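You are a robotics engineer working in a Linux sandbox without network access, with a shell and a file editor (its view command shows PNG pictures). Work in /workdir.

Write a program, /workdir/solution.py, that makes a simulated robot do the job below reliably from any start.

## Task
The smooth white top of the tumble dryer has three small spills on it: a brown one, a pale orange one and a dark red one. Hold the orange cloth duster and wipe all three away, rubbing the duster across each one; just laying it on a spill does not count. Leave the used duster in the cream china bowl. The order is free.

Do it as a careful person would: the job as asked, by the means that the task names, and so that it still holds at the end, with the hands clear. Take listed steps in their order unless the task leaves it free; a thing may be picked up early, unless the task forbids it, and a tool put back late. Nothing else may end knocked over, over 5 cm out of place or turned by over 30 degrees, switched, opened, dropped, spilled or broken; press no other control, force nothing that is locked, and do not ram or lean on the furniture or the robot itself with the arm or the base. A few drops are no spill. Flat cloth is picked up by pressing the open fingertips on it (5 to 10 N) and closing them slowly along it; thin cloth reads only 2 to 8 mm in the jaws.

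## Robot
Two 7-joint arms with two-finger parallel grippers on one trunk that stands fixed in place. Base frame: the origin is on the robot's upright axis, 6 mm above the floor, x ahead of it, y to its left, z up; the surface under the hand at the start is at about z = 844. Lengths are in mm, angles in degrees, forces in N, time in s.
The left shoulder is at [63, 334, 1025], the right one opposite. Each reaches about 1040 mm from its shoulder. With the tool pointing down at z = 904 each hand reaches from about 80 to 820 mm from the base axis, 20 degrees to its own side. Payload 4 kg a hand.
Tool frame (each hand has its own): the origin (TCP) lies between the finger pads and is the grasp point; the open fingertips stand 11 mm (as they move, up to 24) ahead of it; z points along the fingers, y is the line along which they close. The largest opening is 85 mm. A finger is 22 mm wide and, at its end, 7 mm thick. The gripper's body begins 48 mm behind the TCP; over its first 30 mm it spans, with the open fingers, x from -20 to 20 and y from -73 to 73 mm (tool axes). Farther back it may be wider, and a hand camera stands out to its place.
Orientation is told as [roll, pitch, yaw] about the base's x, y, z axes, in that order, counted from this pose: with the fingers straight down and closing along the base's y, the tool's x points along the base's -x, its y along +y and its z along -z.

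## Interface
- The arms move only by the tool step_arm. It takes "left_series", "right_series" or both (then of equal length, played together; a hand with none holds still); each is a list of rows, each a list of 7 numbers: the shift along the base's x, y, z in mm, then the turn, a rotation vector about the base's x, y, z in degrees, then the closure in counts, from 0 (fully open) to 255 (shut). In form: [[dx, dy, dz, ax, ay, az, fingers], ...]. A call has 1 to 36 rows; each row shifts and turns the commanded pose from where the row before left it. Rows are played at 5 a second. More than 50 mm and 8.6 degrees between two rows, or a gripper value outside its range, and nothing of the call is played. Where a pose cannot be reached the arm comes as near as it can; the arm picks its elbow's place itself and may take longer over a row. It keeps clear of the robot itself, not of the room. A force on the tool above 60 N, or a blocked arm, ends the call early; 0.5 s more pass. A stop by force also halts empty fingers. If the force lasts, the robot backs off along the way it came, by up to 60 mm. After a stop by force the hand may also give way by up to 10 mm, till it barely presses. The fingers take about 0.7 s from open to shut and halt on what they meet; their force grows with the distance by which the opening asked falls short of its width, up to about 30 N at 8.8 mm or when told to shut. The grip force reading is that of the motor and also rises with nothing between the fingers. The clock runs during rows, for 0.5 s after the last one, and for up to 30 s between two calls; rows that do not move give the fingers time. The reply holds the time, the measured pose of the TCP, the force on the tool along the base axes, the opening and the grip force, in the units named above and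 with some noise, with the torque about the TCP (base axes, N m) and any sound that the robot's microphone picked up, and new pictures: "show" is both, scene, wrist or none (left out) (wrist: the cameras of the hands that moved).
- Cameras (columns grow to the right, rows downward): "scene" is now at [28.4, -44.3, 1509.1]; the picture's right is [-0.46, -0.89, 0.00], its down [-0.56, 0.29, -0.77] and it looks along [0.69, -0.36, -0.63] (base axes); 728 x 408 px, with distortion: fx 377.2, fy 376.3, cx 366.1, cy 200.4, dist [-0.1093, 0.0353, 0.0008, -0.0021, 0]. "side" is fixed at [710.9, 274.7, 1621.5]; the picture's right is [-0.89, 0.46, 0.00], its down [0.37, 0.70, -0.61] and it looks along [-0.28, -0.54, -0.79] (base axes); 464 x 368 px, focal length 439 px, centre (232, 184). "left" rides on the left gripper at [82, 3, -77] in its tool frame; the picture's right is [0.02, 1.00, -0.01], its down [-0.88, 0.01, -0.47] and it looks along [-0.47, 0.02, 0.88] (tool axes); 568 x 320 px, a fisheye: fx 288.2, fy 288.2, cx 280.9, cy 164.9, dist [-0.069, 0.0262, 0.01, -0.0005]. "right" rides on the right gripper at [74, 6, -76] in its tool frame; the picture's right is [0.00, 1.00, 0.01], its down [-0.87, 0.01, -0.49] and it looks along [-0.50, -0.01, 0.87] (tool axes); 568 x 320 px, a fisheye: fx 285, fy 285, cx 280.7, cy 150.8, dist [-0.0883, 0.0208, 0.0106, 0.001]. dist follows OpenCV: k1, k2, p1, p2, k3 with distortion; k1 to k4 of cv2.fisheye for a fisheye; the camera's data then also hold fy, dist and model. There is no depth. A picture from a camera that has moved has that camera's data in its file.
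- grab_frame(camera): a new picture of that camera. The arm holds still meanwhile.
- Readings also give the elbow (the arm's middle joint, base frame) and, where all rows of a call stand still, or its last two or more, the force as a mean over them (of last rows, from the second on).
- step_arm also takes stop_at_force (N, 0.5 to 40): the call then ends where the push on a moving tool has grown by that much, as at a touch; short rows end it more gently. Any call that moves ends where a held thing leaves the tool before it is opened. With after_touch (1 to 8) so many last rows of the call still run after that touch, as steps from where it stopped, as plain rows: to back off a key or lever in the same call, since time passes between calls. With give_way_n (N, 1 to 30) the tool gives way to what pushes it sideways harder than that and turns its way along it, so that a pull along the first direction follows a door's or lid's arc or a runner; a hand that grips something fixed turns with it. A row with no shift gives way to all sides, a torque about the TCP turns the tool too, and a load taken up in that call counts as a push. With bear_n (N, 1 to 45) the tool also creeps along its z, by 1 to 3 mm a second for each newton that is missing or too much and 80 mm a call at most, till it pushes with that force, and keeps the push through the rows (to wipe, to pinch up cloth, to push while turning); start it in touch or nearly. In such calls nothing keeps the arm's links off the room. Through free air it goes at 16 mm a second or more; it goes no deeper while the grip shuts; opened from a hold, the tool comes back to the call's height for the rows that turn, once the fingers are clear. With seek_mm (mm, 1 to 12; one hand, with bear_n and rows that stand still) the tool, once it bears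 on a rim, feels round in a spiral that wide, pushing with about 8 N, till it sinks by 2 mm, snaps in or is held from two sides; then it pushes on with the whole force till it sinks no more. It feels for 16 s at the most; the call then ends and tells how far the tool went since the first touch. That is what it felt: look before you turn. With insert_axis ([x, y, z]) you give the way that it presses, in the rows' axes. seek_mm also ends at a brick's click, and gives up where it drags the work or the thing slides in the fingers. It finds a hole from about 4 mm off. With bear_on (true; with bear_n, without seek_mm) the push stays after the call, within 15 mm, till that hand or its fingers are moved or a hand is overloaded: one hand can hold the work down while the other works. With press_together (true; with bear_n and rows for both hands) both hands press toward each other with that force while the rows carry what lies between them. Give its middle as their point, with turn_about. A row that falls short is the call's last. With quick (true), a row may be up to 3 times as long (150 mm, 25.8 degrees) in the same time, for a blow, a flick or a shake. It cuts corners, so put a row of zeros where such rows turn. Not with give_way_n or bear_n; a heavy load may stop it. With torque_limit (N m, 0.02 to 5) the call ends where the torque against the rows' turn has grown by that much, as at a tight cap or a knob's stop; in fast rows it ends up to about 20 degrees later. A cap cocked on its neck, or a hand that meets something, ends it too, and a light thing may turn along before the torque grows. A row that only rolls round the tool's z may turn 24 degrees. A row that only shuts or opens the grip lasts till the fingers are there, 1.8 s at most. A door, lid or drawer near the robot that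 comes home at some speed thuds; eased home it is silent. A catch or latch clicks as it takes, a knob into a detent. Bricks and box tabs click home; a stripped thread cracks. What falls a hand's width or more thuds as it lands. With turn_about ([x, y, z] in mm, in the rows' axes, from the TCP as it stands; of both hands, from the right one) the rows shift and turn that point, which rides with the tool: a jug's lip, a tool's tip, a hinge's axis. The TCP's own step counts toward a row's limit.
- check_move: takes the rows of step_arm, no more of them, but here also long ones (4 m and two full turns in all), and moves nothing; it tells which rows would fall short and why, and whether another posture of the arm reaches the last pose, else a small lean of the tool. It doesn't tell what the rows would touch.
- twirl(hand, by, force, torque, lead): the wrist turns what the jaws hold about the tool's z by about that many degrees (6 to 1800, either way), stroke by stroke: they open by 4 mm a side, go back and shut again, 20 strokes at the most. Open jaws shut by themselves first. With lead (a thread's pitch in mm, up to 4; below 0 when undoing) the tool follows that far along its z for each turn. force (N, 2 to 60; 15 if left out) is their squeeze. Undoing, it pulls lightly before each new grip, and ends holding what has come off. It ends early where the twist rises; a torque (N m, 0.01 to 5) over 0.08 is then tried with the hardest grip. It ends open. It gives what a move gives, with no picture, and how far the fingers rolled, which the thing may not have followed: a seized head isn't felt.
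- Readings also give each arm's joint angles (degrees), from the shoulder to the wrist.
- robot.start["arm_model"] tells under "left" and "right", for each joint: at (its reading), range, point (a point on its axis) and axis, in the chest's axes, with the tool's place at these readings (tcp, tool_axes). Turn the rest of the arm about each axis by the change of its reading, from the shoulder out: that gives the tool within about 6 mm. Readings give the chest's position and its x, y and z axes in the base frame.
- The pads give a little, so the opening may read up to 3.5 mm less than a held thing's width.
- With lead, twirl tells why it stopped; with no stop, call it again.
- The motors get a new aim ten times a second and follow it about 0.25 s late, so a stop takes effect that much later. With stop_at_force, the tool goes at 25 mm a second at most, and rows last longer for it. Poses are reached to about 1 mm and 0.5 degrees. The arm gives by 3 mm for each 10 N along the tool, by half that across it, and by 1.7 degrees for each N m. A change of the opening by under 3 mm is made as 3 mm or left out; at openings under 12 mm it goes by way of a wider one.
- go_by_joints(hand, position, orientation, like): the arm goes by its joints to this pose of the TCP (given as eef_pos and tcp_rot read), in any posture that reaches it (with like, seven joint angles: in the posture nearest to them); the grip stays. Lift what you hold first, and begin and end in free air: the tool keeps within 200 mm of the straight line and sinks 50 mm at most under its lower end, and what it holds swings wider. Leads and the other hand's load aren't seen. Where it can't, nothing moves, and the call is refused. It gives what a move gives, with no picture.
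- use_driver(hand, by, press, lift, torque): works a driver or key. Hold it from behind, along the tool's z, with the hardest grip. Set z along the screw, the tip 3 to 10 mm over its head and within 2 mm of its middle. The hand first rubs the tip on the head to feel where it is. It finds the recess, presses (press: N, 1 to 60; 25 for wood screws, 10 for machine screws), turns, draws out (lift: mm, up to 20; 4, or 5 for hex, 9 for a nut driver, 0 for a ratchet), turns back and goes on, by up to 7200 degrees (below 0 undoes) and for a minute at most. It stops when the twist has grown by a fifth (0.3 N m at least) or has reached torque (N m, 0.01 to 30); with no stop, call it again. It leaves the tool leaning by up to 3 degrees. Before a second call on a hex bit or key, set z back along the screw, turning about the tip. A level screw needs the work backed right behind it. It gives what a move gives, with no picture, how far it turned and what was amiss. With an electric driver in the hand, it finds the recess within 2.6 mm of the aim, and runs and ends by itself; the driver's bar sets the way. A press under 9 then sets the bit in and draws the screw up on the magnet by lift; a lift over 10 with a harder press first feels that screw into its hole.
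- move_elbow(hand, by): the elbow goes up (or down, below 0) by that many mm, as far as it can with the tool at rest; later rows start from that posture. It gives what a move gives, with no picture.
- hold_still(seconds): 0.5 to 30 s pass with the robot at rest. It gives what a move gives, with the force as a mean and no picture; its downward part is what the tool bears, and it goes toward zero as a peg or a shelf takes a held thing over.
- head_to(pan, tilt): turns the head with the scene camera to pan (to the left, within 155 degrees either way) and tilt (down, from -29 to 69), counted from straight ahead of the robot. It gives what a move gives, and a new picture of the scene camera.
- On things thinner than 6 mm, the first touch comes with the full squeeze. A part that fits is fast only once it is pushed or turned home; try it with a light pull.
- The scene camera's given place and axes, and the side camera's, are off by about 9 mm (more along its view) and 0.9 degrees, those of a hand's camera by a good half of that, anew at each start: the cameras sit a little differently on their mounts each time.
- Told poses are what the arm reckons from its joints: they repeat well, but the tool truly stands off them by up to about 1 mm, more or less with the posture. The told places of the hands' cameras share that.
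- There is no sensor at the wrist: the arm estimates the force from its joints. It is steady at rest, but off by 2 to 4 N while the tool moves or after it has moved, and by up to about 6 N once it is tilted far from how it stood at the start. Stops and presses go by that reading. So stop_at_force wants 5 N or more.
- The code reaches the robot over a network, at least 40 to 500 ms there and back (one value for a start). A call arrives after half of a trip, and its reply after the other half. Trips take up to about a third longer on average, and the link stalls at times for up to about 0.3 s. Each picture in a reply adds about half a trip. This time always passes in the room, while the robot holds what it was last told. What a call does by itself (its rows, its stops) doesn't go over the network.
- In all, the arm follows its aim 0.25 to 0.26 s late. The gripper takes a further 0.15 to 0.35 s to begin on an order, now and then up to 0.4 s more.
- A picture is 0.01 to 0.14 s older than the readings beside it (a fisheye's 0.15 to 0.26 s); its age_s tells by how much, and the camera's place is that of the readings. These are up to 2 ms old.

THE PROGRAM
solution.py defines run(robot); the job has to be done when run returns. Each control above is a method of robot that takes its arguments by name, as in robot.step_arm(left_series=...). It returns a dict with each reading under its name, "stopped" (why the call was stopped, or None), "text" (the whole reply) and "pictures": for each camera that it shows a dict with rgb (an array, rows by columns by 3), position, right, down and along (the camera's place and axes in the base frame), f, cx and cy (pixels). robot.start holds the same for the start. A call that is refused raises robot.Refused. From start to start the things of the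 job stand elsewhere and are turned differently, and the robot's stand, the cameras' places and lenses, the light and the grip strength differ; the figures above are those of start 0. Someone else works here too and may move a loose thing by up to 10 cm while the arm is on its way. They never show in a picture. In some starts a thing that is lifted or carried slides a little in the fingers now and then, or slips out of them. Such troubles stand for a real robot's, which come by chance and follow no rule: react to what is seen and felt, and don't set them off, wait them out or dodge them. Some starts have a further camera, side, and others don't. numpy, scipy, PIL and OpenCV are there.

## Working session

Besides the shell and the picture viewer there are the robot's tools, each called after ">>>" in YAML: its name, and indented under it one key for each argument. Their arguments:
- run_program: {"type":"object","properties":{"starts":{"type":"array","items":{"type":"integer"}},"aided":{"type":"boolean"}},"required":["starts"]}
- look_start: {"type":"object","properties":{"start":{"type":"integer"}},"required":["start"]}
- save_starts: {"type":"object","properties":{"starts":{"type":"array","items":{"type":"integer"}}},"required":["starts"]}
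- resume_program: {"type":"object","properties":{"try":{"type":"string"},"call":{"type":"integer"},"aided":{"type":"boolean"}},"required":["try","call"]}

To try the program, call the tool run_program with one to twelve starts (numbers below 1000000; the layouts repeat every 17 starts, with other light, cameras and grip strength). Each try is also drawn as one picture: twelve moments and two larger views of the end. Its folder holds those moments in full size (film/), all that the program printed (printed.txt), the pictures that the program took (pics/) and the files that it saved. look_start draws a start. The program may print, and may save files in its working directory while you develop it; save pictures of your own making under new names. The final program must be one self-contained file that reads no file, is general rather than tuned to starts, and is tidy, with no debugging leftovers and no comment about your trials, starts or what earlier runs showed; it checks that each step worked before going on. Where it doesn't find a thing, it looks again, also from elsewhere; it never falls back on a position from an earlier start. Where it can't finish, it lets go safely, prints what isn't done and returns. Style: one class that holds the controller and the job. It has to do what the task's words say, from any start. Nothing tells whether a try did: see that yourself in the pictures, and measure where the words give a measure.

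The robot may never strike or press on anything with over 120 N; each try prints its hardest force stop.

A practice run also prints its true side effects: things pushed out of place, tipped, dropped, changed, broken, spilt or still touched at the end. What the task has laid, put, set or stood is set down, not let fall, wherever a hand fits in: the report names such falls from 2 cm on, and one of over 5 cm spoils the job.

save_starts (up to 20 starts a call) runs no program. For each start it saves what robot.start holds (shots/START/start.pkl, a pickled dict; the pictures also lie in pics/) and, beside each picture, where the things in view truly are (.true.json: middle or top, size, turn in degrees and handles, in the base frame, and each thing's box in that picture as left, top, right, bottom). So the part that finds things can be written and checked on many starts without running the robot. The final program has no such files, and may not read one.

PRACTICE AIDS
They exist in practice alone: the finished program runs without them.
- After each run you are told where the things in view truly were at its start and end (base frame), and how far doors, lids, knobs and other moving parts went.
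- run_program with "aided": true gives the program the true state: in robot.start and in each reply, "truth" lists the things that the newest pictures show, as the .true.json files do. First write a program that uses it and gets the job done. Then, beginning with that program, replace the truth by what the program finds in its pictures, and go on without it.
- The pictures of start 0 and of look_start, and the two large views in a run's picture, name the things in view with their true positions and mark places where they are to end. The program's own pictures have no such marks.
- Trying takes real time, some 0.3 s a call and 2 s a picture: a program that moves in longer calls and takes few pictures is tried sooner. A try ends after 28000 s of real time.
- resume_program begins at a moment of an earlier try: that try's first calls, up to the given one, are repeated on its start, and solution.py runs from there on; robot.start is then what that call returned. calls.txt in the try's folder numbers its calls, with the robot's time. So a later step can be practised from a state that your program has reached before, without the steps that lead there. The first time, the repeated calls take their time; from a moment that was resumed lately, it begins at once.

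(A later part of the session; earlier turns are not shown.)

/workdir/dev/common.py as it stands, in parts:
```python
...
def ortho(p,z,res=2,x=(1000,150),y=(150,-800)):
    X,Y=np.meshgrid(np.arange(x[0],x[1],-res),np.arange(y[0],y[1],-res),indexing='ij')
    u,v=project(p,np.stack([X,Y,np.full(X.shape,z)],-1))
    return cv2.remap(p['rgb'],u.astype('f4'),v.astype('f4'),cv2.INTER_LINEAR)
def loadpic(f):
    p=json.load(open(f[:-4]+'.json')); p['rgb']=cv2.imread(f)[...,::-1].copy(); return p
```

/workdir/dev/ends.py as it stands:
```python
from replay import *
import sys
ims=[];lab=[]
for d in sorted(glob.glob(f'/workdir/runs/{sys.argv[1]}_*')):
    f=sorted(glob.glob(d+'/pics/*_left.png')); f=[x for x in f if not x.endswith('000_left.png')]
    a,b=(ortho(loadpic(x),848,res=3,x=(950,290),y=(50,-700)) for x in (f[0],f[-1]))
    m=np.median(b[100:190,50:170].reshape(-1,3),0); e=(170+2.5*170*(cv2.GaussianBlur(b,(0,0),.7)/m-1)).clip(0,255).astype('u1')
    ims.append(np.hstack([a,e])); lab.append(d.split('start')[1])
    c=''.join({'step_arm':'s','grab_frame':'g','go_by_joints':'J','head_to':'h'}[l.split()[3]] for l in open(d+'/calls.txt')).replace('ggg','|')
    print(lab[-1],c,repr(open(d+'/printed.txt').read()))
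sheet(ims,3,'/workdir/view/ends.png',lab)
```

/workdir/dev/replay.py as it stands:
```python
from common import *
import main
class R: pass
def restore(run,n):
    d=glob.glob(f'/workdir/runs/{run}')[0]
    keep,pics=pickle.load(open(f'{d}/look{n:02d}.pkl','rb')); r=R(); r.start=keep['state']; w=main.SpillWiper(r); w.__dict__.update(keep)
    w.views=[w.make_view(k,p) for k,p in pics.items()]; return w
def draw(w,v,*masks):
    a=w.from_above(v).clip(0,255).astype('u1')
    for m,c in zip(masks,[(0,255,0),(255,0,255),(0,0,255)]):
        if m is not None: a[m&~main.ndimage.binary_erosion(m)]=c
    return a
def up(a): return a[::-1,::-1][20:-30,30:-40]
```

View /workdir/view/ends.png

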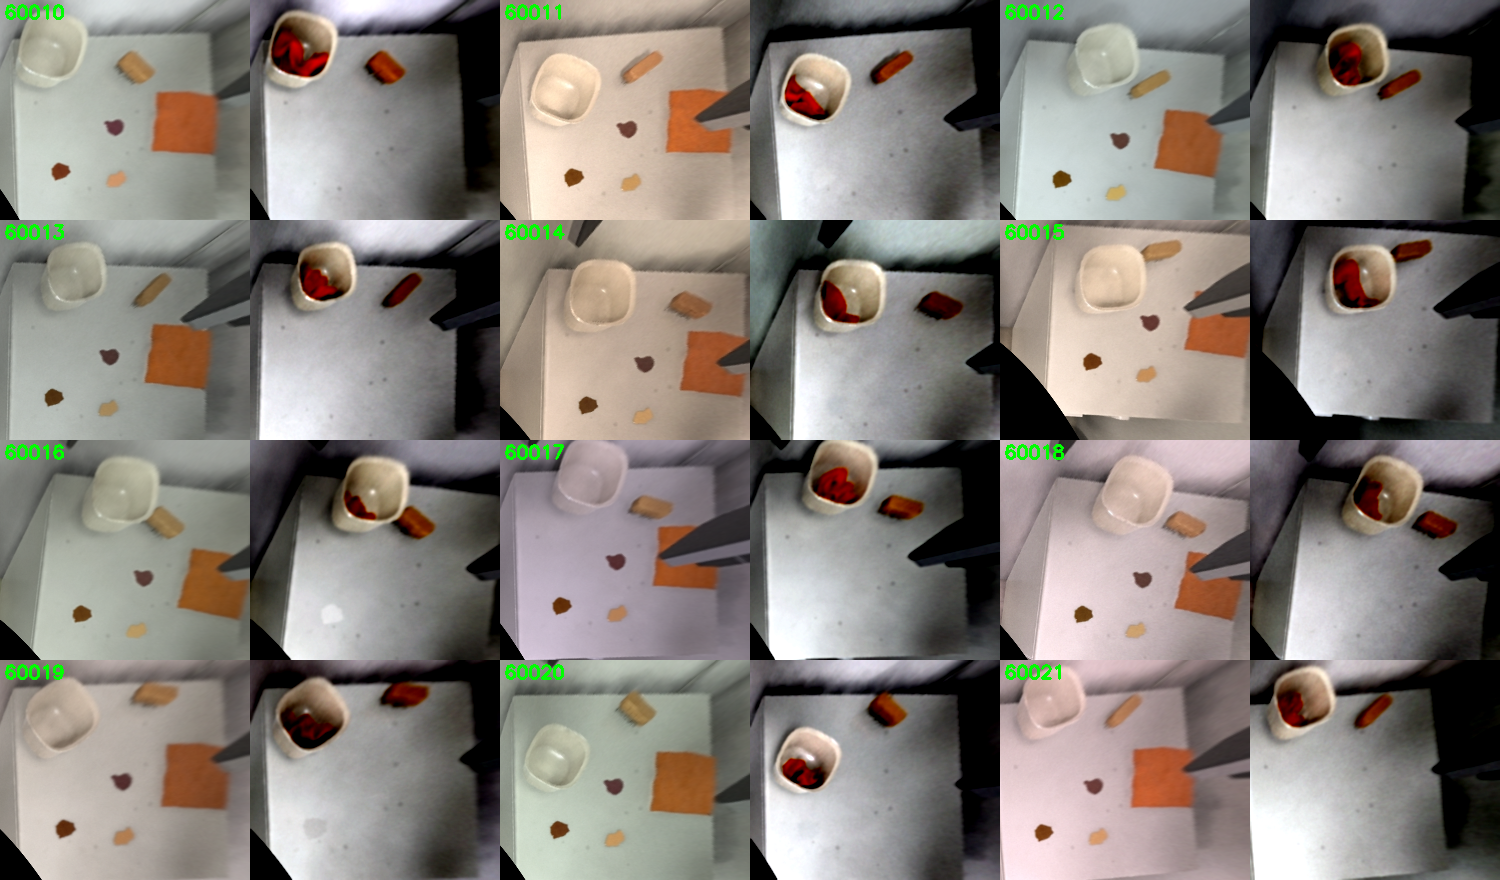

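```bash
cd /workdir/dev; cat > trace.py <<'E'
from replay import *
import sys
from scipy import ndimage as ni
for d in sorted(sum((glob.glob(f'/workdir/runs/{a}') for a in sys.argv[1:]),[])):
    tm={int(l.split()[0]):float(l.split()[1]) for l in open(d+'/calls.txt')}
    g=[float(l.split()[1]) for l in open(d+'/calls.txt') if 'grab' in l][1::3]
    f=[x for x in sorted(glob.glob(d+'/pics/*_left.png')) if not x.endswith('000_left.png')]
    P=[loadpic(x) for x in f]; keep=[i for i,p in enumerate(P) if np.linalg.norm(np.array(p['position'])-P[-1]['position'])<3]
    I=[np.log(ortho(P[i],848,res=2,x=(700,290),y=(0,-480)).astype(float)+3) for i in keep]
    a=cv2.GaussianBlur(I[0],(0,0),1); w=a[...,0]-a[...,2]; L,n=ni.label(w-np.median(w)>.25)
    B=[L==k for k in range(1,n+1) if 300<(L==k).sum()<900]; B.sort(key=lambda b:np.argwhere(b)[:,1].mean())
    b=B[0]; inn=ni.binary_erosion(b,iterations=3); out=ni.binary_dilation(b,iterations=9)&~ni.binary_dilation(b,iterations=4)
    print(d.split('/')[-1],' '.join(f"{g[i]:.0f}s:{','.join(str(int(round(100*x))) for x in np.mean(im[inn],0)-np.mean(im[out],0))}" for i,im in list(zip(keep,I))[-7:]))
E
python3 trace.py '013_*' '01[01]_start113'
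```

```text
010_start113 67s:-68,-123,-207 77s:-8,-12,-18 87s:-5,-7,-10 98s:-3,-4,-4 101s:-2,-3,-4 116s:0,0,0 123s:0,0,0
011_start113 80s:-67,-121,-201 90s:-8,-11,-17 100s:-5,-7,-10 110s:-3,-4,-4 114s:-3,-4,-4 128s:0,0,0 136s:0,0,0
013_start60010 59s:-54,-129,-198 70s:-54,-129,-198 81s:-1,-4,-10 91s:2,0,-2 96s:2,2,0 113s:4,4,4 121s:0,0,0
013_start60011 56s:-69,-114,-226 66s:-69,-115,-227 76s:-3,-7,-11 84s:-1,-3,-5 88s:0,-1,-3 102s:2,2,2 109s:2,2,2
013_start60012 63s:-71,-118,-317 74s:-71,-117,-313 84s:-6,-8,-14 93s:-3,-4,-7 98s:-1,-2,-4 114s:0,0,0 122s:0,0,0
013_start60013 70s:-77,-123,-216 81s:-77,-123,-215 93s:-5,-8,-14 103s:-2,-3,-6 108s:-1,-1,-3 125s:0,0,0 135s:0,0,0
013_start60014 54s:-78,-116,-190 63s:-77,-115,-188 73s:-8,-12,-17 81s:-6,-7,-10 85s:-5,-5,-7 98s:-2,-2,-2 106s:-2,-2,-1
013_start60015 48s:-76,-130,-246 58s:-76,-130,-244 67s:-3,-7,-12 75s:0,-3,-6 78s:0,-1,-4 92s:3,2,2 100s:2,1,1
013_start60016 53s:-63,-114,-219 63s:-62,-113,-218 73s:0,-3,-8 80s:3,1,-2 84s:4,2,1 99s:6,6,6 106s:6,5,5
013_start60017 46s:-66,-129,-285 55s:-64,-123,-273 65s:-4,-7,-13 73s:-1,-3,-6 77s:0,-1,-4 92s:2,2,2 100s:0,0,0
013_start60018 62s:-82,-122,-235 72s:-83,-123,-240 82s:-8,-11,-17 90s:-5,-7,-11 94s:-4,-5,-8 110s:-2,-2,-3 117s:0,0,0
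013_start60019 58s:-76,-137,-238 68s:-77,-139,-243 78s:-9,-12,-17 86s:-6,-8,-11 90s:-5,-6,-8 105s:-4,-4,-4 113s:-4,-4,-4
013_start60020 56s:-64,-129,-219 65s:-64,-128,-218 74s:-8,-10,-16 82s:-5,-7,-10 85s:-4,-5,-7 99s:-2,-2,-2 106s:-2,-1,-1
013_start60021 59s:-68,-119,-229 69s:-68,-119,-229 79s:-3,-6,-11 89s:0,-2,-4 93s:1,0,-1 109s:2,2,2 117s:0,0,1
```

>>> run_program:
  starts: [60022,60023,60024,60025,60026,248163,731902,999331]

```text
start 60022: the program ran to its end; ended at 112 s after 59 calls; force stops 0; side effects: none; picture: runs/014_start60022/film.png
truly, at the start (base frame, mm): dusting cloth middle [556.0, -497.0, 845.0], its own corners [[477.0, -395.0, 845.0], [455.0, -571.0, 845.0], [631.0, -594.0, 845.0], [653.0, -418.0, 845.0]], 100% lying open; china bowl middle [760.0, -91.0, 878.0], turned 124.0 degrees; third left hardware drawers hardware drawer middle [178.0, -551.0, 1246.0], slid to 0.0 (shut 0.0, open 125.0); second left hardware drawers hardware drawer middle [178.0, -551.0, 1319.0], slid to 0.0 (shut 0.0, open 125.0); bottom second hardware drawers hardware drawer middle [81.0, -549.0, 1173.0], slid to 0.0 (shut 0.0, open 125.0); top left hardware drawers hardware drawer middle [178.0, -551.0, 1392.0], slid to 0.0 (shut 0.0, open 125.0); third second hardware drawers hardware drawer middle [81.0, -549.0, 1246.0], slid to 0.0 (shut 0.0, open 125.0); second second hardware drawers hardware drawer middle [81.0, -549.0, 1319.0], slid to 0.0 (shut 0.0, open 125.0); nail brush middle [710.0, -304.0, 861.0], turned -100.0 degrees; tumble dryer water tank middle [340.0, -101.0, 762.0], slid to 0.0 (shut 0.0, open 200.0); top second hardware drawers hardware drawer middle [81.0, -549.0, 1392.0], slid to 0.0 (shut 0.0, open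 125.0); tumble dryer program dial middle [254.0, -283.0, 770.0], turned to 0.0 degrees (shut 0.0, open 315.0)
truly, at the end (base frame, mm): dusting cloth middle [751.0, -80.0, 859.0], its own corners [[711.0, -99.0, 870.0], [753.0, -106.0, 849.0], [766.0, -60.0, 849.0], [745.0, -47.0, 849.0]], 26% lying open; china bowl middle [760.0, -91.0, 878.0], turned 124.0 degrees; nail brush middle [710.0, -304.0, 861.0], turned -100.0 degrees; bottom left hardware drawers hardware drawer middle [178.0, -551.0, 1173.0], slid to 0.0 (shut 0.0, open 125.0); third left hardware drawers hardware drawer middle [178.0, -551.0, 1246.0], slid to 0.0 (shut 0.0, open 125.0); tumble dryer program dial middle [254.0, -283.0, 770.0], turned to 0.0 degrees (shut 0.0, open 315.0); tumble dryer water tank middle [340.0, -101.0, 762.0], slid to 0.0 (shut 0.0, open 200.0); second left hardware drawers hardware drawer middle [178.0, -551.0, 1319.0], slid to 0.0 (shut 0.0, open 125.0)
truly, parts that move: third left hardware drawers hardware drawer slides from 0 (shut) to 125 (open) mm: 0 at the start, 0 to 0 on the way, 0 at the end; second left hardware drawers hardware drawer slides from 0 (shut) to 125 (open) mm: 0 at the start, 0 to 0 on the way, 0 at the end; bottom second hardware drawers hardware drawer slides from 0 (shut) to 125 (open) mm: 0 at the start, 0 to 0 on the way, 0 at the end; top left hardware drawers hardware drawer slides from 0 (shut) to 125 (open) mm: 0 at the start, 0 to 0 on the way, 0 at the end; third second hardware drawers hardware drawer slides from 0 (shut) to 125 (open) mm: 0 at the start, 0 to 0 on the way, 0 at the end; second second hardware drawers hardware drawer slides from 0 (shut) to 125 (open) mm: 0 at the start, 0 to 0 on the way, 0 at the end; tumble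 dryer water tank slides from 0 (shut) to 200 (open) mm: 0 at the start, 0 to 0 on the way, 0 at the end; top second hardware drawers hardware drawer slides from 0 (shut) to 125 (open) mm: 0 at the start, 0 to 0 on the way, 0 at the end

start 60023: the program ran to its end; ended at 97 s after 59 calls; force stops 0; side effects: none; picture: runs/014_start60023/film.png
truly, at the start (base frame, mm): dusting cloth middle [555.0, -541.0, 859.0], its own corners [[477.0, -439.0, 859.0], [452.0, -614.0, 859.0], [628.0, -641.0, 859.0], [653.0, -465.0, 859.0]], 100% lying open; china bowl middle [739.0, -179.0, 891.0], turned -158.0 degrees; bottom left hardware drawers hardware drawer middle [176.0, -589.0, 1187.0], slid to 0.0 (shut 0.0, open 125.0); third left hardware drawers hardware drawer middle [176.0, -589.0, 1260.0], slid to 0.0 (shut 0.0, open 125.0); second left hardware drawers hardware drawer middle [176.0, -589.0, 1333.0], slid to 0.0 (shut 0.0, open 125.0); tumble dryer water tank middle [347.0, -142.0, 777.0], slid to 0.0 (shut 0.0, open 200.0); bottom second hardware drawers hardware drawer middle [79.0, -585.0, 1187.0], slid to 0.0 (shut 0.0, open 125.0); third second hardware drawers hardware drawer middle [79.0, -585.0, 1260.0], slid to 0.0 (shut 0.0, open 125.0); second second hardware drawers hardware drawer middle [79.0, -585.0, 1333.0], slid to 0.0 (shut 0.0, open 125.0); tumble dryer program dial middle [257.0, -322.0, 785.0], turned to 0.0 degrees (shut 0.0, open 315.0); nail brush middle [770.0, -397.0, 875.0], turned -137.0 degrees
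truly, at the end (base frame, mm): dusting cloth middle [728.0, -179.0, 877.0], its own corners [[706.0, -205.0, 863.0], [744.0, -240.0, 887.0], [782.0, -190.0, 863.0], [746.0, -145.0, 863.0]], 32% lying open; china bowl middle [737.0, -178.0, 891.0], turned -158.0 degrees; bottom left hardware drawers hardware drawer middle [176.0, -589.0, 1187.0], slid to 0.0 (shut 0.0, open 125.0); third left hardware drawers hardware drawer middle [176.0, -589.0, 1260.0], slid to 0.0 (shut 0.0, open 125.0); nail brush middle [770.0, -397.0, 875.0], turned -137.0 degrees; tumble dryer program dial middle [257.0, -322.0, 785.0], turned to 0.0 degrees (shut 0.0, open 315.0); tumble dryer water tank middle [347.0, -142.0, 777.0], slid to 0.0 (shut 0.0, open 200.0); second left hardware drawers hardware drawer middle [176.0, -589.0, 1333.0], slid to 0.0 (shut 0.0, open 125.0)
truly, parts that move: bottom left hardware drawers hardware drawer slides from 0 (shut) to 125 (open) mm: 0 at the start, 0 to 0 on the way, 0 at the end; third left hardware drawers hardware drawer slides from 0 (shut) to 125 (open) mm: 0 at the start, 0 to 0 on the way, 0 at the end; second left hardware drawers hardware drawer slides from 0 (shut) to 125 (open) mm: 0 at the start, 0 to 0 on the way, 0 at the end; tumble dryer water tank slides from 0 (shut) to 200 (open) mm: 0 at the start, 0 to 0 on the way, 0 at the end; bottom second hardware drawers hardware drawer slides from 0 (shut) to 125 (open) mm: 0 at the start, 0 to 0 on the way, 0 at the end; third second hardware drawers hardware drawer slides from 0 (shut) to 125 (open) mm: 0 at the start, 0 to 0 on the way, 0 at the end; second second hardware drawers hardware drawer slides from 0 (shut) to 125 (open) mm: 0 at the start, 0 to 0 on the way, 0 at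 the end; tumble dryer program dial turns from 0 (shut) to 315 (open) degrees: 0 at the start, 0 to 0 on the way, 0 at the end

start 60024: the program ran to its end; ended at 108 s after 60 calls; force stops 0; side effects: none; picture: runs/014_start60024/film.png
truly, at the start (base frame, mm): dusting cloth middle [574.0, -568.0, 854.0], its own corners [[496.0, -466.0, 854.0], [471.0, -641.0, 854.0], [647.0, -667.0, 854.0], [672.0, -492.0, 854.0]], 100% lying open; china bowl middle [755.0, -181.0, 891.0], turned -89.0 degrees; bottom left hardware drawers hardware drawer middle [195.0, -616.0, 1182.0], slid to 0.0 (shut 0.0, open 125.0); third left hardware drawers hardware drawer middle [195.0, -616.0, 1255.0], slid to 0.0 (shut 0.0, open 125.0); bottom second hardware drawers hardware drawer middle [98.0, -612.0, 1182.0], slid to 0.0 (shut 0.0, open 125.0); second left hardware drawers hardware drawer middle [195.0, -616.0, 1328.0], slid to 0.0 (shut 0.0, open 125.0); third second hardware drawers hardware drawer middle [98.0, -612.0, 1255.0], slid to 0.0 (shut 0.0, open 125.0); second second hardware drawers hardware drawer middle [98.0, -612.0, 1328.0], slid to 0.0 (shut 0.0, open 125.0); tumble dryer program dial middle [275.0, -349.0, 779.0], turned to 0.0 degrees (shut 0.0, open 315.0); bottom third hardware drawers hardware drawer middle [1.0, -609.0, 1182.0], slid to 0.0 (shut 0.0, open 125.0); tumble dryer water tank middle [365.0, -169.0, 771.0], slid to 0.0 (shut 0.0, open 200.0); third third hardware drawers hardware drawer middle [1.0, -609.0, 1255.0], slid to 0.0 (shut 0.0, open 125.0); top second hardware drawers hardware drawer middle [98.0, -612.0, 1401.0], slid to 0.0 (shut 0.0, open 125.0); second third hardware drawers hardware drawer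 middle [1.0, -609.0, 1328.0], slid to 0.0 (shut 0.0, open 125.0); nail brush middle [713.0, -388.0, 870.0], turned -108.0 degrees
truly, at the end (base frame, mm): dusting cloth middle [760.0, -183.0, 877.0], its own corners [[700.0, -218.0, 882.0], [739.0, -244.0, 893.0], [801.0, -230.0, 902.0], [793.0, -143.0, 864.0]], 38% lying open; china bowl middle [755.0, -181.0, 891.0], turned -89.0 degrees; nail brush middle [713.0, -388.0, 870.0], turned -108.0 degrees; bottom left hardware drawers hardware drawer middle [195.0, -616.0, 1182.0], slid to 0.0 (shut 0.0, open 125.0); third left hardware drawers hardware drawer middle [195.0, -616.0, 1255.0], slid to 0.0 (shut 0.0, open 125.0); tumble dryer program dial middle [275.0, -349.0, 779.0], turned to 0.0 degrees (shut 0.0, open 315.0); tumble dryer water tank middle [365.0, -169.0, 771.0], slid to 0.0 (shut 0.0, open 200.0); second left hardware drawers hardware drawer middle [195.0, -616.0, 1328.0], slid to 0.0 (shut 0.0, open 125.0)
truly, parts that move: bottom left hardware drawers hardware drawer slides from 0 (shut) to 125 (open) mm: 0 at the start, 0 to 0 on the way, 0 at the end; third left hardware drawers hardware drawer slides from 0 (shut) to 125 (open) mm: 0 at the start, 0 to 0 on the way, 0 at the end; bottom second hardware drawers hardware drawer slides from 0 (shut) to 125 (open) mm: 0 at the start, 0 to 0 on the way, 0 at the end; second left hardware drawers hardware drawer slides from 0 (shut) to 125 (open) mm: 0 at the start, 0 to 0 on the way, 0 at the end; third second hardware drawers hardware drawer slides from 0 (shut) to 125 (open) mm: 0 at the start, 0 to 0 on the way, 0 at the end; second second hardware drawers hardware drawer slides from 0 (shut) to 125 (open) mm: 0 at the start, 0 to 0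 on the way, 0 at the end; tumble dryer program dial turns from 0 (shut) to 315 (open) degrees: 0 at the start, 0 to 0 on the way, 0 at the end; bottom third hardware drawers hardware drawer slides from 0 (shut) to 125 (open) mm: 0 at the start, 0 to 0 on the way, 0 at the end

start 60025: the program ran to its end; ended at 127 s after 63 calls; force stops 0; side effects: none; picture: runs/014_start60025/film.png
truly, at the start (base frame, mm): dusting cloth middle [515.0, -585.0, 849.0], its own corners [[444.0, -478.0, 849.0], [408.0, -652.0, 849.0], [582.0, -688.0, 849.0], [617.0, -515.0, 849.0]], 100% lying open; china bowl middle [728.0, -169.0, 885.0], turned -104.0 degrees; bottom left hardware drawers hardware drawer middle [134.0, -610.0, 1177.0], slid to 0.0 (shut 0.0, open 125.0); third left hardware drawers hardware drawer middle [134.0, -610.0, 1250.0], slid to 0.0 (shut 0.0, open 125.0); tumble dryer program dial middle [230.0, -349.0, 775.0], turned to 0.0 degrees (shut 0.0, open 315.0); tumble dryer power button middle [223.0, -504.0, 759.0], slid to -0.0 (shut 0.0, open 2.0); tumble dryer water tank middle [330.0, -174.0, 767.0], slid to 0.0 (shut 0.0, open 200.0); tumble dryer start button middle [213.0, -608.0, 759.0], slid to -0.0 (shut 0.0, open 2.0)
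truly, at the end (base frame, mm): dusting cloth middle [727.0, -170.0, 872.0], its own corners [[691.0, -148.0, 853.0], [686.0, -180.0, 853.0], [789.0, -185.0, 904.0], [740.0, -146.0, 853.0]], 32% lying open; china bowl middle [728.0, -169.0, 885.0], turned -104.0 degrees; nail brush middle [710.0, -398.0, 865.0], turned -47.0 degrees; bottom left hardware drawers hardware drawer middle [134.0, -610.0, 1177.0], slid to 0.0 (shut 0.0, open 125.0); third left hardware drawers hardware drawer middle [134.0, -610.0, 1250.0], slid to 0.0 (shut 0.0, open 125.0); tumble dryer program dial middle [230.0, -349.0, 775.0], turned to 0.0 degrees (shut 0.0, open 315.0); tumble dryer water tank middle [330.0, -174.0, 767.0], slid to 0.0 (shut 0.0, open 200.0); second left hardware drawers hardware drawer middle [134.0, -610.0, 1323.0], slid to 0.0 (shut 0.0, open 125.0); tumble dryer power button middle [223.0, -504.0, 759.0], slid to -0.0 (shut 0.0, open 2.0)
truly, parts that move: bottom left hardware drawers hardware drawer slides from 0 (shut) to 125 (open) mm: 0 at the start, 0 to 0 on the way, 0 at the end; third left hardware drawers hardware drawer slides from 0 (shut) to 125 (open) mm: 0 at the start, 0 to 0 on the way, 0 at the end; tumble dryer program dial turns from 0 (shut) to 315 (open) degrees: 0 at the start, 0 to 0 on the way, 0 at the end; tumble dryer power button slides from 0 (shut) to 2 (open) mm: -0 at the start, -0 to -0 on the way, -0 at the end; tumble dryer water tank slides from 0 (shut) to 200 (open) mm: 0 at the start, 0 to 0 on the way, 0 at the end; tumble dryer start button slides from 0 (shut) to 2 (open) mm: -0 at the start, -0 to -0 on the way, -0 at the end; bottom third hardware drawers hardware drawer slides from 0 (shut) to 125 (open) mm: 0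 at the start, 0 to 0 on the way, 0 at the end; second left hardware drawers hardware drawer slides from 0 (shut) to 125 (open) mm: 0 at the start, 0 to 0 on the way, 0 at the end

start 60026: the program ran to its end; ended at 101 s after 60 calls; force stops 0; side effects: none; picture: runs/014_start60026/film.png
truly, at the start (base frame, mm): dusting cloth middle [591.0, -534.0, 853.0], its own corners [[507.0, -437.0, 853.0], [493.0, -614.0, 853.0], [670.0, -629.0, 853.0], [684.0, -452.0, 853.0]], 100% lying open; china bowl middle [655.0, -162.0, 889.0], turned 82.0 degrees; third left hardware drawers hardware drawer middle [215.0, -606.0, 1254.0], slid to 0.0 (shut 0.0, open 125.0); second left hardware drawers hardware drawer middle [215.0, -606.0, 1327.0], slid to 0.0 (shut 0.0, open 125.0); bottom second hardware drawers hardware drawer middle [118.0, -608.0, 1181.0], slid to 0.0 (shut 0.0, open 125.0); third second hardware drawers hardware drawer middle [118.0, -608.0, 1254.0], slid to 0.0 (shut 0.0, open 125.0); nail brush middle [739.0, -369.0, 869.0], turned -142.0 degrees; tumble dryer water tank middle [358.0, -149.0, 770.0], slid to 0.0 (shut 0.0, open 200.0); tumble dryer program dial middle [279.0, -334.0, 778.0], turned to 0.0 degrees (shut 0.0, open 315.0); bottom third hardware drawers hardware drawer middle [21.0, -610.0, 1181.0], slid to 0.0 (shut 0.0, open 125.0)
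truly, at the end (base frame, mm): dusting cloth middle [642.0, -156.0, 878.0], its own corners [[613.0, -194.0, 857.0], [625.0, -199.0, 857.0], [687.0, -120.0, 857.0], [646.0, -119.0, 857.0]], 33% lying open; china bowl middle [655.0, -162.0, 889.0], turned 82.0 degrees; nail brush middle [739.0, -369.0, 869.0], turned -142.0 degrees; bottom left hardware drawers hardware drawer middle [215.0, -606.0, 1181.0], slid to 0.0 (shut 0.0, open 125.0); third left hardware drawers hardware drawer middle [215.0, -606.0, 1254.0], slid to 0.0 (shut 0.0, open 125.0); tumble dryer program dial middle [279.0, -334.0, 778.0], turned to 0.0 degrees (shut 0.0, open 315.0); tumble dryer water tank middle [358.0, -149.0, 770.0], slid to 0.0 (shut 0.0, open 200.0); second left hardware drawers hardware drawer middle [215.0, -606.0, 1327.0], slid to 0.0 (shut 0.0, open 125.0)
truly, parts that move: third left hardware drawers hardware drawer slides from 0 (shut) to 125 (open) mm: 0 at the start, 0 to 0 on the way, 0 at the end; second left hardware drawers hardware drawer slides from 0 (shut) to 125 (open) mm: 0 at the start, 0 to 0 on the way, 0 at the end; bottom second hardware drawers hardware drawer slides from 0 (shut) to 125 (open) mm: 0 at the start, 0 to 0 on the way, 0 at the end; third second hardware drawers hardware drawer slides from 0 (shut) to 125 (open) mm: 0 at the start, 0 to 0 on the way, 0 at the end; tumble dryer water tank slides from 0 (shut) to 200 (open) mm: 0 at the start, 0 to 0 on the way, 0 at the end; tumble dryer program dial turns from 0 (shut) to 315 (open) degrees: 0 at the start, 0 to 0 on the way, 0 at the end; bottom third hardware drawers hardware drawer slides from 0 (shut) to 125 (open) mm: 0 at the start, 0 to 0 on the way, 0 at the end; top left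 hardware drawers hardware drawer slides from 0 (shut) to 125 (open) mm: 0 at the start, 0 to 0 on the way, 0 at the end

start 248163: the program ran to its end; ended at 102 s after 60 calls; force stops 0; side effects: none; picture: runs/014_start248163/film.png
truly, at the start (base frame, mm): dusting cloth middle [574.0, -568.0, 854.0], its own corners [[496.0, -466.0, 854.0], [471.0, -641.0, 854.0], [647.0, -667.0, 854.0], [672.0, -492.0, 854.0]], 100% lying open; china bowl middle [755.0, -181.0, 891.0], turned -89.0 degrees; bottom left hardware drawers hardware drawer middle [195.0, -616.0, 1182.0], slid to 0.0 (shut 0.0, open 125.0); third left hardware drawers hardware drawer middle [195.0, -616.0, 1255.0], slid to 0.0 (shut 0.0, open 125.0); second left hardware drawers hardware drawer middle [195.0, -616.0, 1328.0], slid to 0.0 (shut 0.0, open 125.0); third second hardware drawers hardware drawer middle [98.0, -612.0, 1255.0], slid to 0.0 (shut 0.0, open 125.0); tumble dryer water tank middle [365.0, -169.0, 771.0], slid to 0.0 (shut 0.0, open 200.0); tumble dryer program dial middle [275.0, -349.0, 779.0], turned to 0.0 degrees (shut 0.0, open 315.0); nail brush middle [713.0, -388.0, 870.0], turned -108.0 degrees
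truly, at the end (base frame, mm): dusting cloth middle [757.0, -176.0, 873.0], its own corners [[711.0, -185.0, 858.0], [725.0, -193.0, 858.0], [779.0, -137.0, 866.0], [778.0, -136.0, 863.0]], 32% lying open; china bowl middle [755.0, -181.0, 891.0], turned -89.0 degrees; nail brush middle [713.0, -388.0, 870.0], turned -108.0 degrees; bottom left hardware drawers hardware drawer middle [195.0, -616.0, 1182.0], slid to 0.0 (shut 0.0, open 125.0); third left hardware drawers hardware drawer middle [195.0, -616.0, 1255.0], slid to 0.0 (shut 0.0, open 125.0); tumble dryer program dial middle [275.0, -349.0, 779.0], turned to 0.0 degrees (shut 0.0, open 315.0); tumble dryer water tank middle [365.0, -169.0, 771.0], slid to 0.0 (shut 0.0, open 200.0); second left hardware drawers hardware drawer middle [195.0, -616.0, 1328.0], slid to 0.0 (shut 0.0, open 125.0)
truly, parts that move: bottom left hardware drawers hardware drawer slides from 0 (shut) to 125 (open) mm: 0 at the start, 0 to 0 on the way, 0 at the end; third left hardware drawers hardware drawer slides from 0 (shut) to 125 (open) mm: 0 at the start, 0 to 0 on the way, 0 at the end; second left hardware drawers hardware drawer slides from 0 (shut) to 125 (open) mm: 0 at the start, 0 to 0 on the way, 0 at the end; third second hardware drawers hardware drawer slides from 0 (shut) to 125 (open) mm: 0 at the start, 0 to 0 on the way, 0 at the end; tumble dryer water tank slides from 0 (shut) to 200 (open) mm: 0 at the start, 0 to 0 on the way, 0 at the end; tumble dryer program dial turns from 0 (shut) to 315 (open) degrees: 0 at the start, 0 to 0 on the way, 0 at the end; bottom third hardware drawers hardware drawer slides from 0 (shut) to 125 (open) mm: 0 at the start, 0 to 0 on the way, 0 at the end; third third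 hardware drawers hardware drawer slides from 0 (shut) to 125 (open) mm: 0 at the start, 0 to 0 on the way, 0 at the end

start 731902: the program ran to its end; ended at 113 s after 60 calls; force stops 0; side effects: none; picture: runs/014_start731902/film.png
truly, at the start (base frame, mm): dusting cloth middle [583.0, -528.0, 853.0], its own corners [[494.0, -435.0, 853.0], [490.0, -612.0, 853.0], [667.0, -618.0, 853.0], [671.0, -441.0, 853.0]], 100% lying open; china bowl middle [632.0, -97.0, 886.0], turned -22.0 degrees; bottom left hardware drawers hardware drawer middle [212.0, -620.0, 1181.0], slid to 0.0 (shut 0.0, open 125.0); third left hardware drawers hardware drawer middle [212.0, -620.0, 1254.0], slid to 0.0 (shut 0.0, open 125.0); tumble dryer water tank middle [329.0, -156.0, 770.0], slid to 0.0 (shut 0.0, open 200.0); tumble dryer power button middle [281.0, -499.0, 762.0], slid to -0.0 (shut 0.0, open 2.0); second left hardware drawers hardware drawer middle [212.0, -620.0, 1327.0], slid to 0.0 (shut 0.0, open 125.0); bottom second hardware drawers hardware drawer middle [115.0, -627.0, 1181.0], slid to 0.0 (shut 0.0, open 125.0); nail brush middle [721.0, -337.0, 869.0], turned -54.0 degrees; tumble dryer program dial middle [261.0, -345.0, 778.0], turned to 0.0 degrees (shut 0.0, open 315.0)
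truly, at the end (base frame, mm): dusting cloth middle [629.0, -105.0, 875.0], its own corners [[578.0, -95.0, 867.0], [649.0, -160.0, 874.0], [697.0, -112.0, 904.0], [631.0, -50.0, 857.0]], 38% lying open; china bowl middle [632.0, -97.0, 886.0], turned -22.0 degrees; nail brush middle [721.0, -337.0, 869.0], turned -54.0 degrees; bottom left hardware drawers hardware drawer middle [212.0, -620.0, 1181.0], slid to 0.0 (shut 0.0, open 125.0); third left hardware drawers hardware drawer middle [212.0, -620.0, 1254.0], slid to 0.0 (shut 0.0, open 125.0); tumble dryer program dial middle [261.0, -345.0, 778.0], turned to 0.0 degrees (shut 0.0, open 315.0); tumble dryer water tank middle [329.0, -156.0, 770.0], slid to 0.0 (shut 0.0, open 200.0); second left hardware drawers hardware drawer middle [212.0, -620.0, 1327.0], slid to 0.0 (shut 0.0, open 125.0)
truly, parts that move: bottom left hardware drawers hardware drawer slides from 0 (shut) to 125 (open) mm: 0 at the start, 0 to 0 on the way, 0 at the end; third left hardware drawers hardware drawer slides from 0 (shut) to 125 (open) mm: 0 at the start, 0 to 0 on the way, 0 at the end; tumble dryer water tank slides from 0 (shut) to 200 (open) mm: 0 at the start, 0 to 0 on the way, 0 at the end; tumble dryer power button slides from 0 (shut) to 2 (open) mm: -0 at the start, -0 to -0 on the way, -0 at the end; second left hardware drawers hardware drawer slides from 0 (shut) to 125 (open) mm: 0 at the start, 0 to 0 on the way, 0 at the end; bottom second hardware drawers hardware drawer slides from 0 (shut) to 125 (open) mm: 0 at the start, 0 to 0 on the way, 0 at the end; tumble dryer program dial turns from 0 (shut) to 315 (open) degrees: 0 at the start, 0 to 0 on the way, 0 at the end; third second hardware drawers hardware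 drawer slides from 0 (shut) to 125 (open) mm: 0 at the start, 0 to 0 on the way, 0 at the end

start 999331: the program ran to its end; ended at 129 s after 60 calls; force stops 0; side effects: none; picture: runs/014_start999331/film.png
truly, at the start (base frame, mm): dusting cloth middle [544.0, -496.0, 844.0], its own corners [[465.0, -394.0, 844.0], [443.0, -570.0, 844.0], [619.0, -594.0, 844.0], [641.0, -418.0, 844.0]], 100% lying open; china bowl middle [732.0, -134.0, 877.0], turned 8.0 degrees; bottom left hardware drawers hardware drawer middle [166.0, -548.0, 1172.0], slid to 0.0 (shut 0.0, open 125.0); third left hardware drawers hardware drawer middle [166.0, -548.0, 1245.0], slid to 0.0 (shut 0.0, open 125.0); bottom second hardware drawers hardware drawer middle [69.0, -546.0, 1172.0], slid to 0.0 (shut 0.0, open 125.0); second left hardware drawers hardware drawer middle [166.0, -548.0, 1318.0], slid to 0.0 (shut 0.0, open 125.0); tumble dryer power button middle [247.0, -436.0, 754.0], slid to -0.0 (shut 0.0, open 2.0); third second hardware drawers hardware drawer middle [69.0, -546.0, 1245.0], slid to 0.0 (shut 0.0, open 125.0); second second hardware drawers hardware drawer middle [69.0, -546.0, 1318.0], slid to 0.0 (shut 0.0, open 125.0); tumble dryer program dial middle [243.0, -281.0, 770.0], turned to 0.0 degrees (shut 0.0, open 315.0); tumble dryer water tank middle [330.0, -99.0, 762.0], slid to 0.0 (shut 0.0, open 200.0); nail brush middle [725.0, -388.0, 861.0], turned -44.0 degrees; bottom third hardware drawers hardware drawer middle [-28.0, -543.0, 1172.0], slid to 0.0 (shut 0.0, open 125.0); third third hardware drawers hardware drawer middle [-28.0, -543.0, 1245.0], slid to 0.0 (shut 0.0, open 125.0)
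truly, at the end (base frame, mm): dusting cloth middle [726.0, -124.0, 863.0], its own corners [[704.0, -173.0, 848.0], [725.0, -138.0, 848.0], [748.0, -94.0, 848.0], [728.0, -90.0, 848.0]], 24% lying open; china bowl middle [732.0, -134.0, 877.0], turned 8.0 degrees; bottom left hardware drawers hardware drawer middle [166.0, -548.0, 1172.0], slid to 0.0 (shut 0.0, open 125.0); nail brush middle [725.0, -388.0, 861.0], turned -44.0 degrees; third left hardware drawers hardware drawer middle [166.0, -548.0, 1245.0], slid to 0.0 (shut 0.0, open 125.0); tumble dryer program dial middle [243.0, -281.0, 770.0], turned to 0.0 degrees (shut 0.0, open 315.0); tumble dryer water tank middle [330.0, -99.0, 762.0], slid to 0.0 (shut 0.0, open 200.0); second left hardware drawers hardware drawer middle [166.0, -548.0, 1318.0], slid to 0.0 (shut 0.0, open 125.0); tumble dryer power button middle [247.0, -436.0, 754.0], slid to -0.0 (shut 0.0, open 2.0)
truly, parts that move: bottom left hardware drawers hardware drawer slides from 0 (shut) to 125 (open) mm: 0 at the start, 0 to 0 on the way, 0 at the end; third left hardware drawers hardware drawer slides from 0 (shut) to 125 (open) mm: 0 at the start, 0 to 0 on the way, 0 at the end; bottom second hardware drawers hardware drawer slides from 0 (shut) to 125 (open) mm: 0 at the start, 0 to 0 on the way, 0 at the end; second left hardware drawers hardware drawer slides from 0 (shut) to 125 (open) mm: 0 at the start, 0 to 0 on the way, 0 at the end; tumble dryer power button slides from 0 (shut) to 2 (open) mm: -0 at the start, -0 to -0 on the way, -0 at the end; third second hardware drawers hardware drawer slides from 0 (shut) to 125 (open) mm: 0 at the start, 0 to 0 on the way, 0 at the end; second second hardware drawers hardware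 drawer slides from 0 (shut) to 125 (open) mm: 0 at the start, 0 to 0 on the way, 0 at the end; tumble dryer program dial turns from 0 (shut) to 315 (open) degrees: 0 at the start, 0 to 0 on the way, 0 at the end
```

```bash
cd /workdir/dev; python3 ends.py 014; cmp main.py ../solution.py && cmp ../solution.py ../runs/014_start60022/solution.py && echo same; grep -n "open(\|truth\|pickle\|^import\|^from" ../solution.py; sed -n 16,26p ../runs/013_start60019/calls.txt | tr '\n' ';'
```

```text
248163 shJJJ|s|ss|ssssss|s|s|s|ss|s|sssss|sJ| ''
60022 shJJ|s|ss|ssssss|s|s|s|ss|s|sssss|sJ| ''
60023 shJJ|s|ss|ssssss|s|s|s|ss|s|sssss|sJ| ''
60024 shJJJ|s|ss|ssssss|s|s|s|ss|s|sssss|sJ| ''
60025 shJJJJJJ|s|ss|ssssss|s|s|s|ss|s|sssss|sJ| ''
60026 shJJJ|s|ss|ssssss|s|s|s|ss|s|sssss|sJ| ''
731902 shJJJ|s|ss|ssssss|s|s|s|ss|s|sssss|sJ| ''
999331 shJJJ|s|ss|ssssss|s|s|s|ss|s|sssss|sJ| ''
same
6:from contextlib import suppress
8:import cv2
9:import numpy as np
10:from scipy import ndimage
11:from scipy.optimize import linear_sum_assignment
12:from scipy.spatial.transform import Rotation
16 24.2 s grab_frame;17 24.5 s grab_frame;18 29.0 s step_arm;19 30.6 s step_arm;20 32.8 s step_arm;21 42.2 s step_arm;22 43.9 s step_arm;23 46.6 s step_arm;24 48.2 s step_arm;25 48.4 s grab_frame;26 48.6 s grab_frame;
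```

View /workdir/view/ends.png

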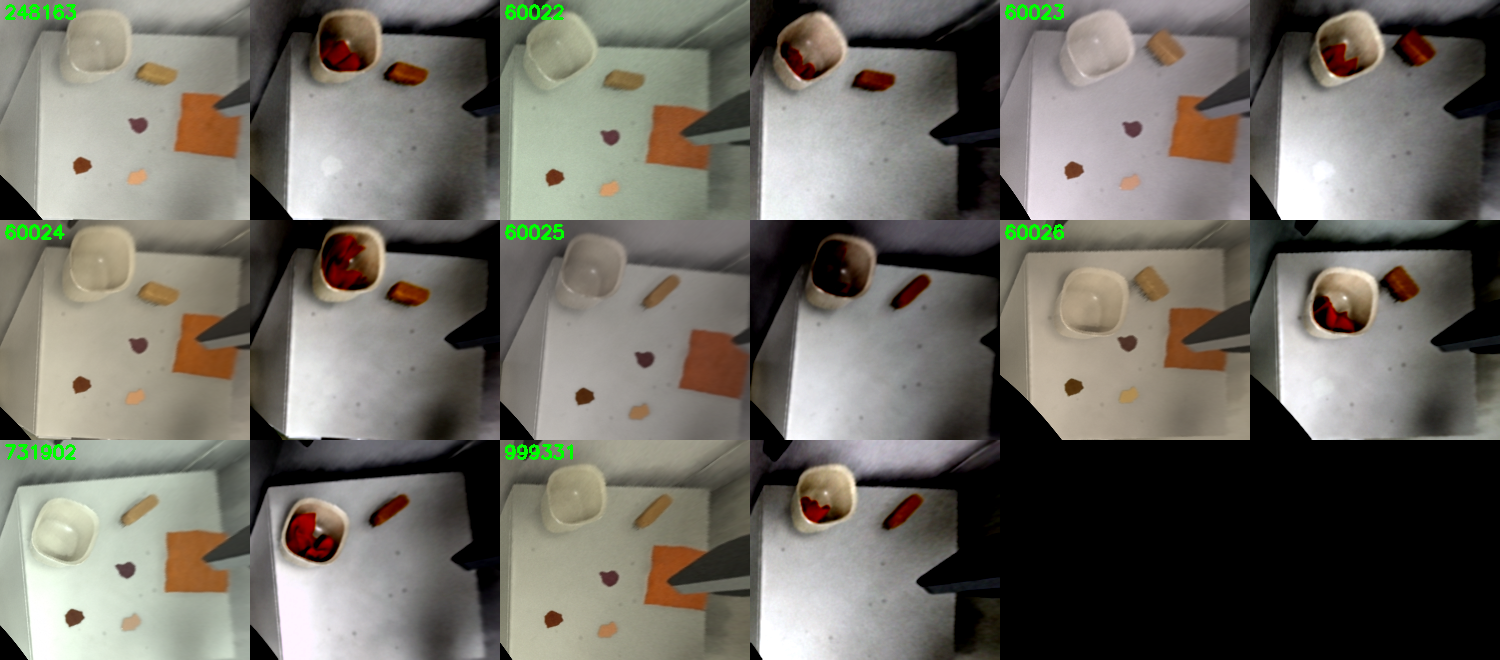

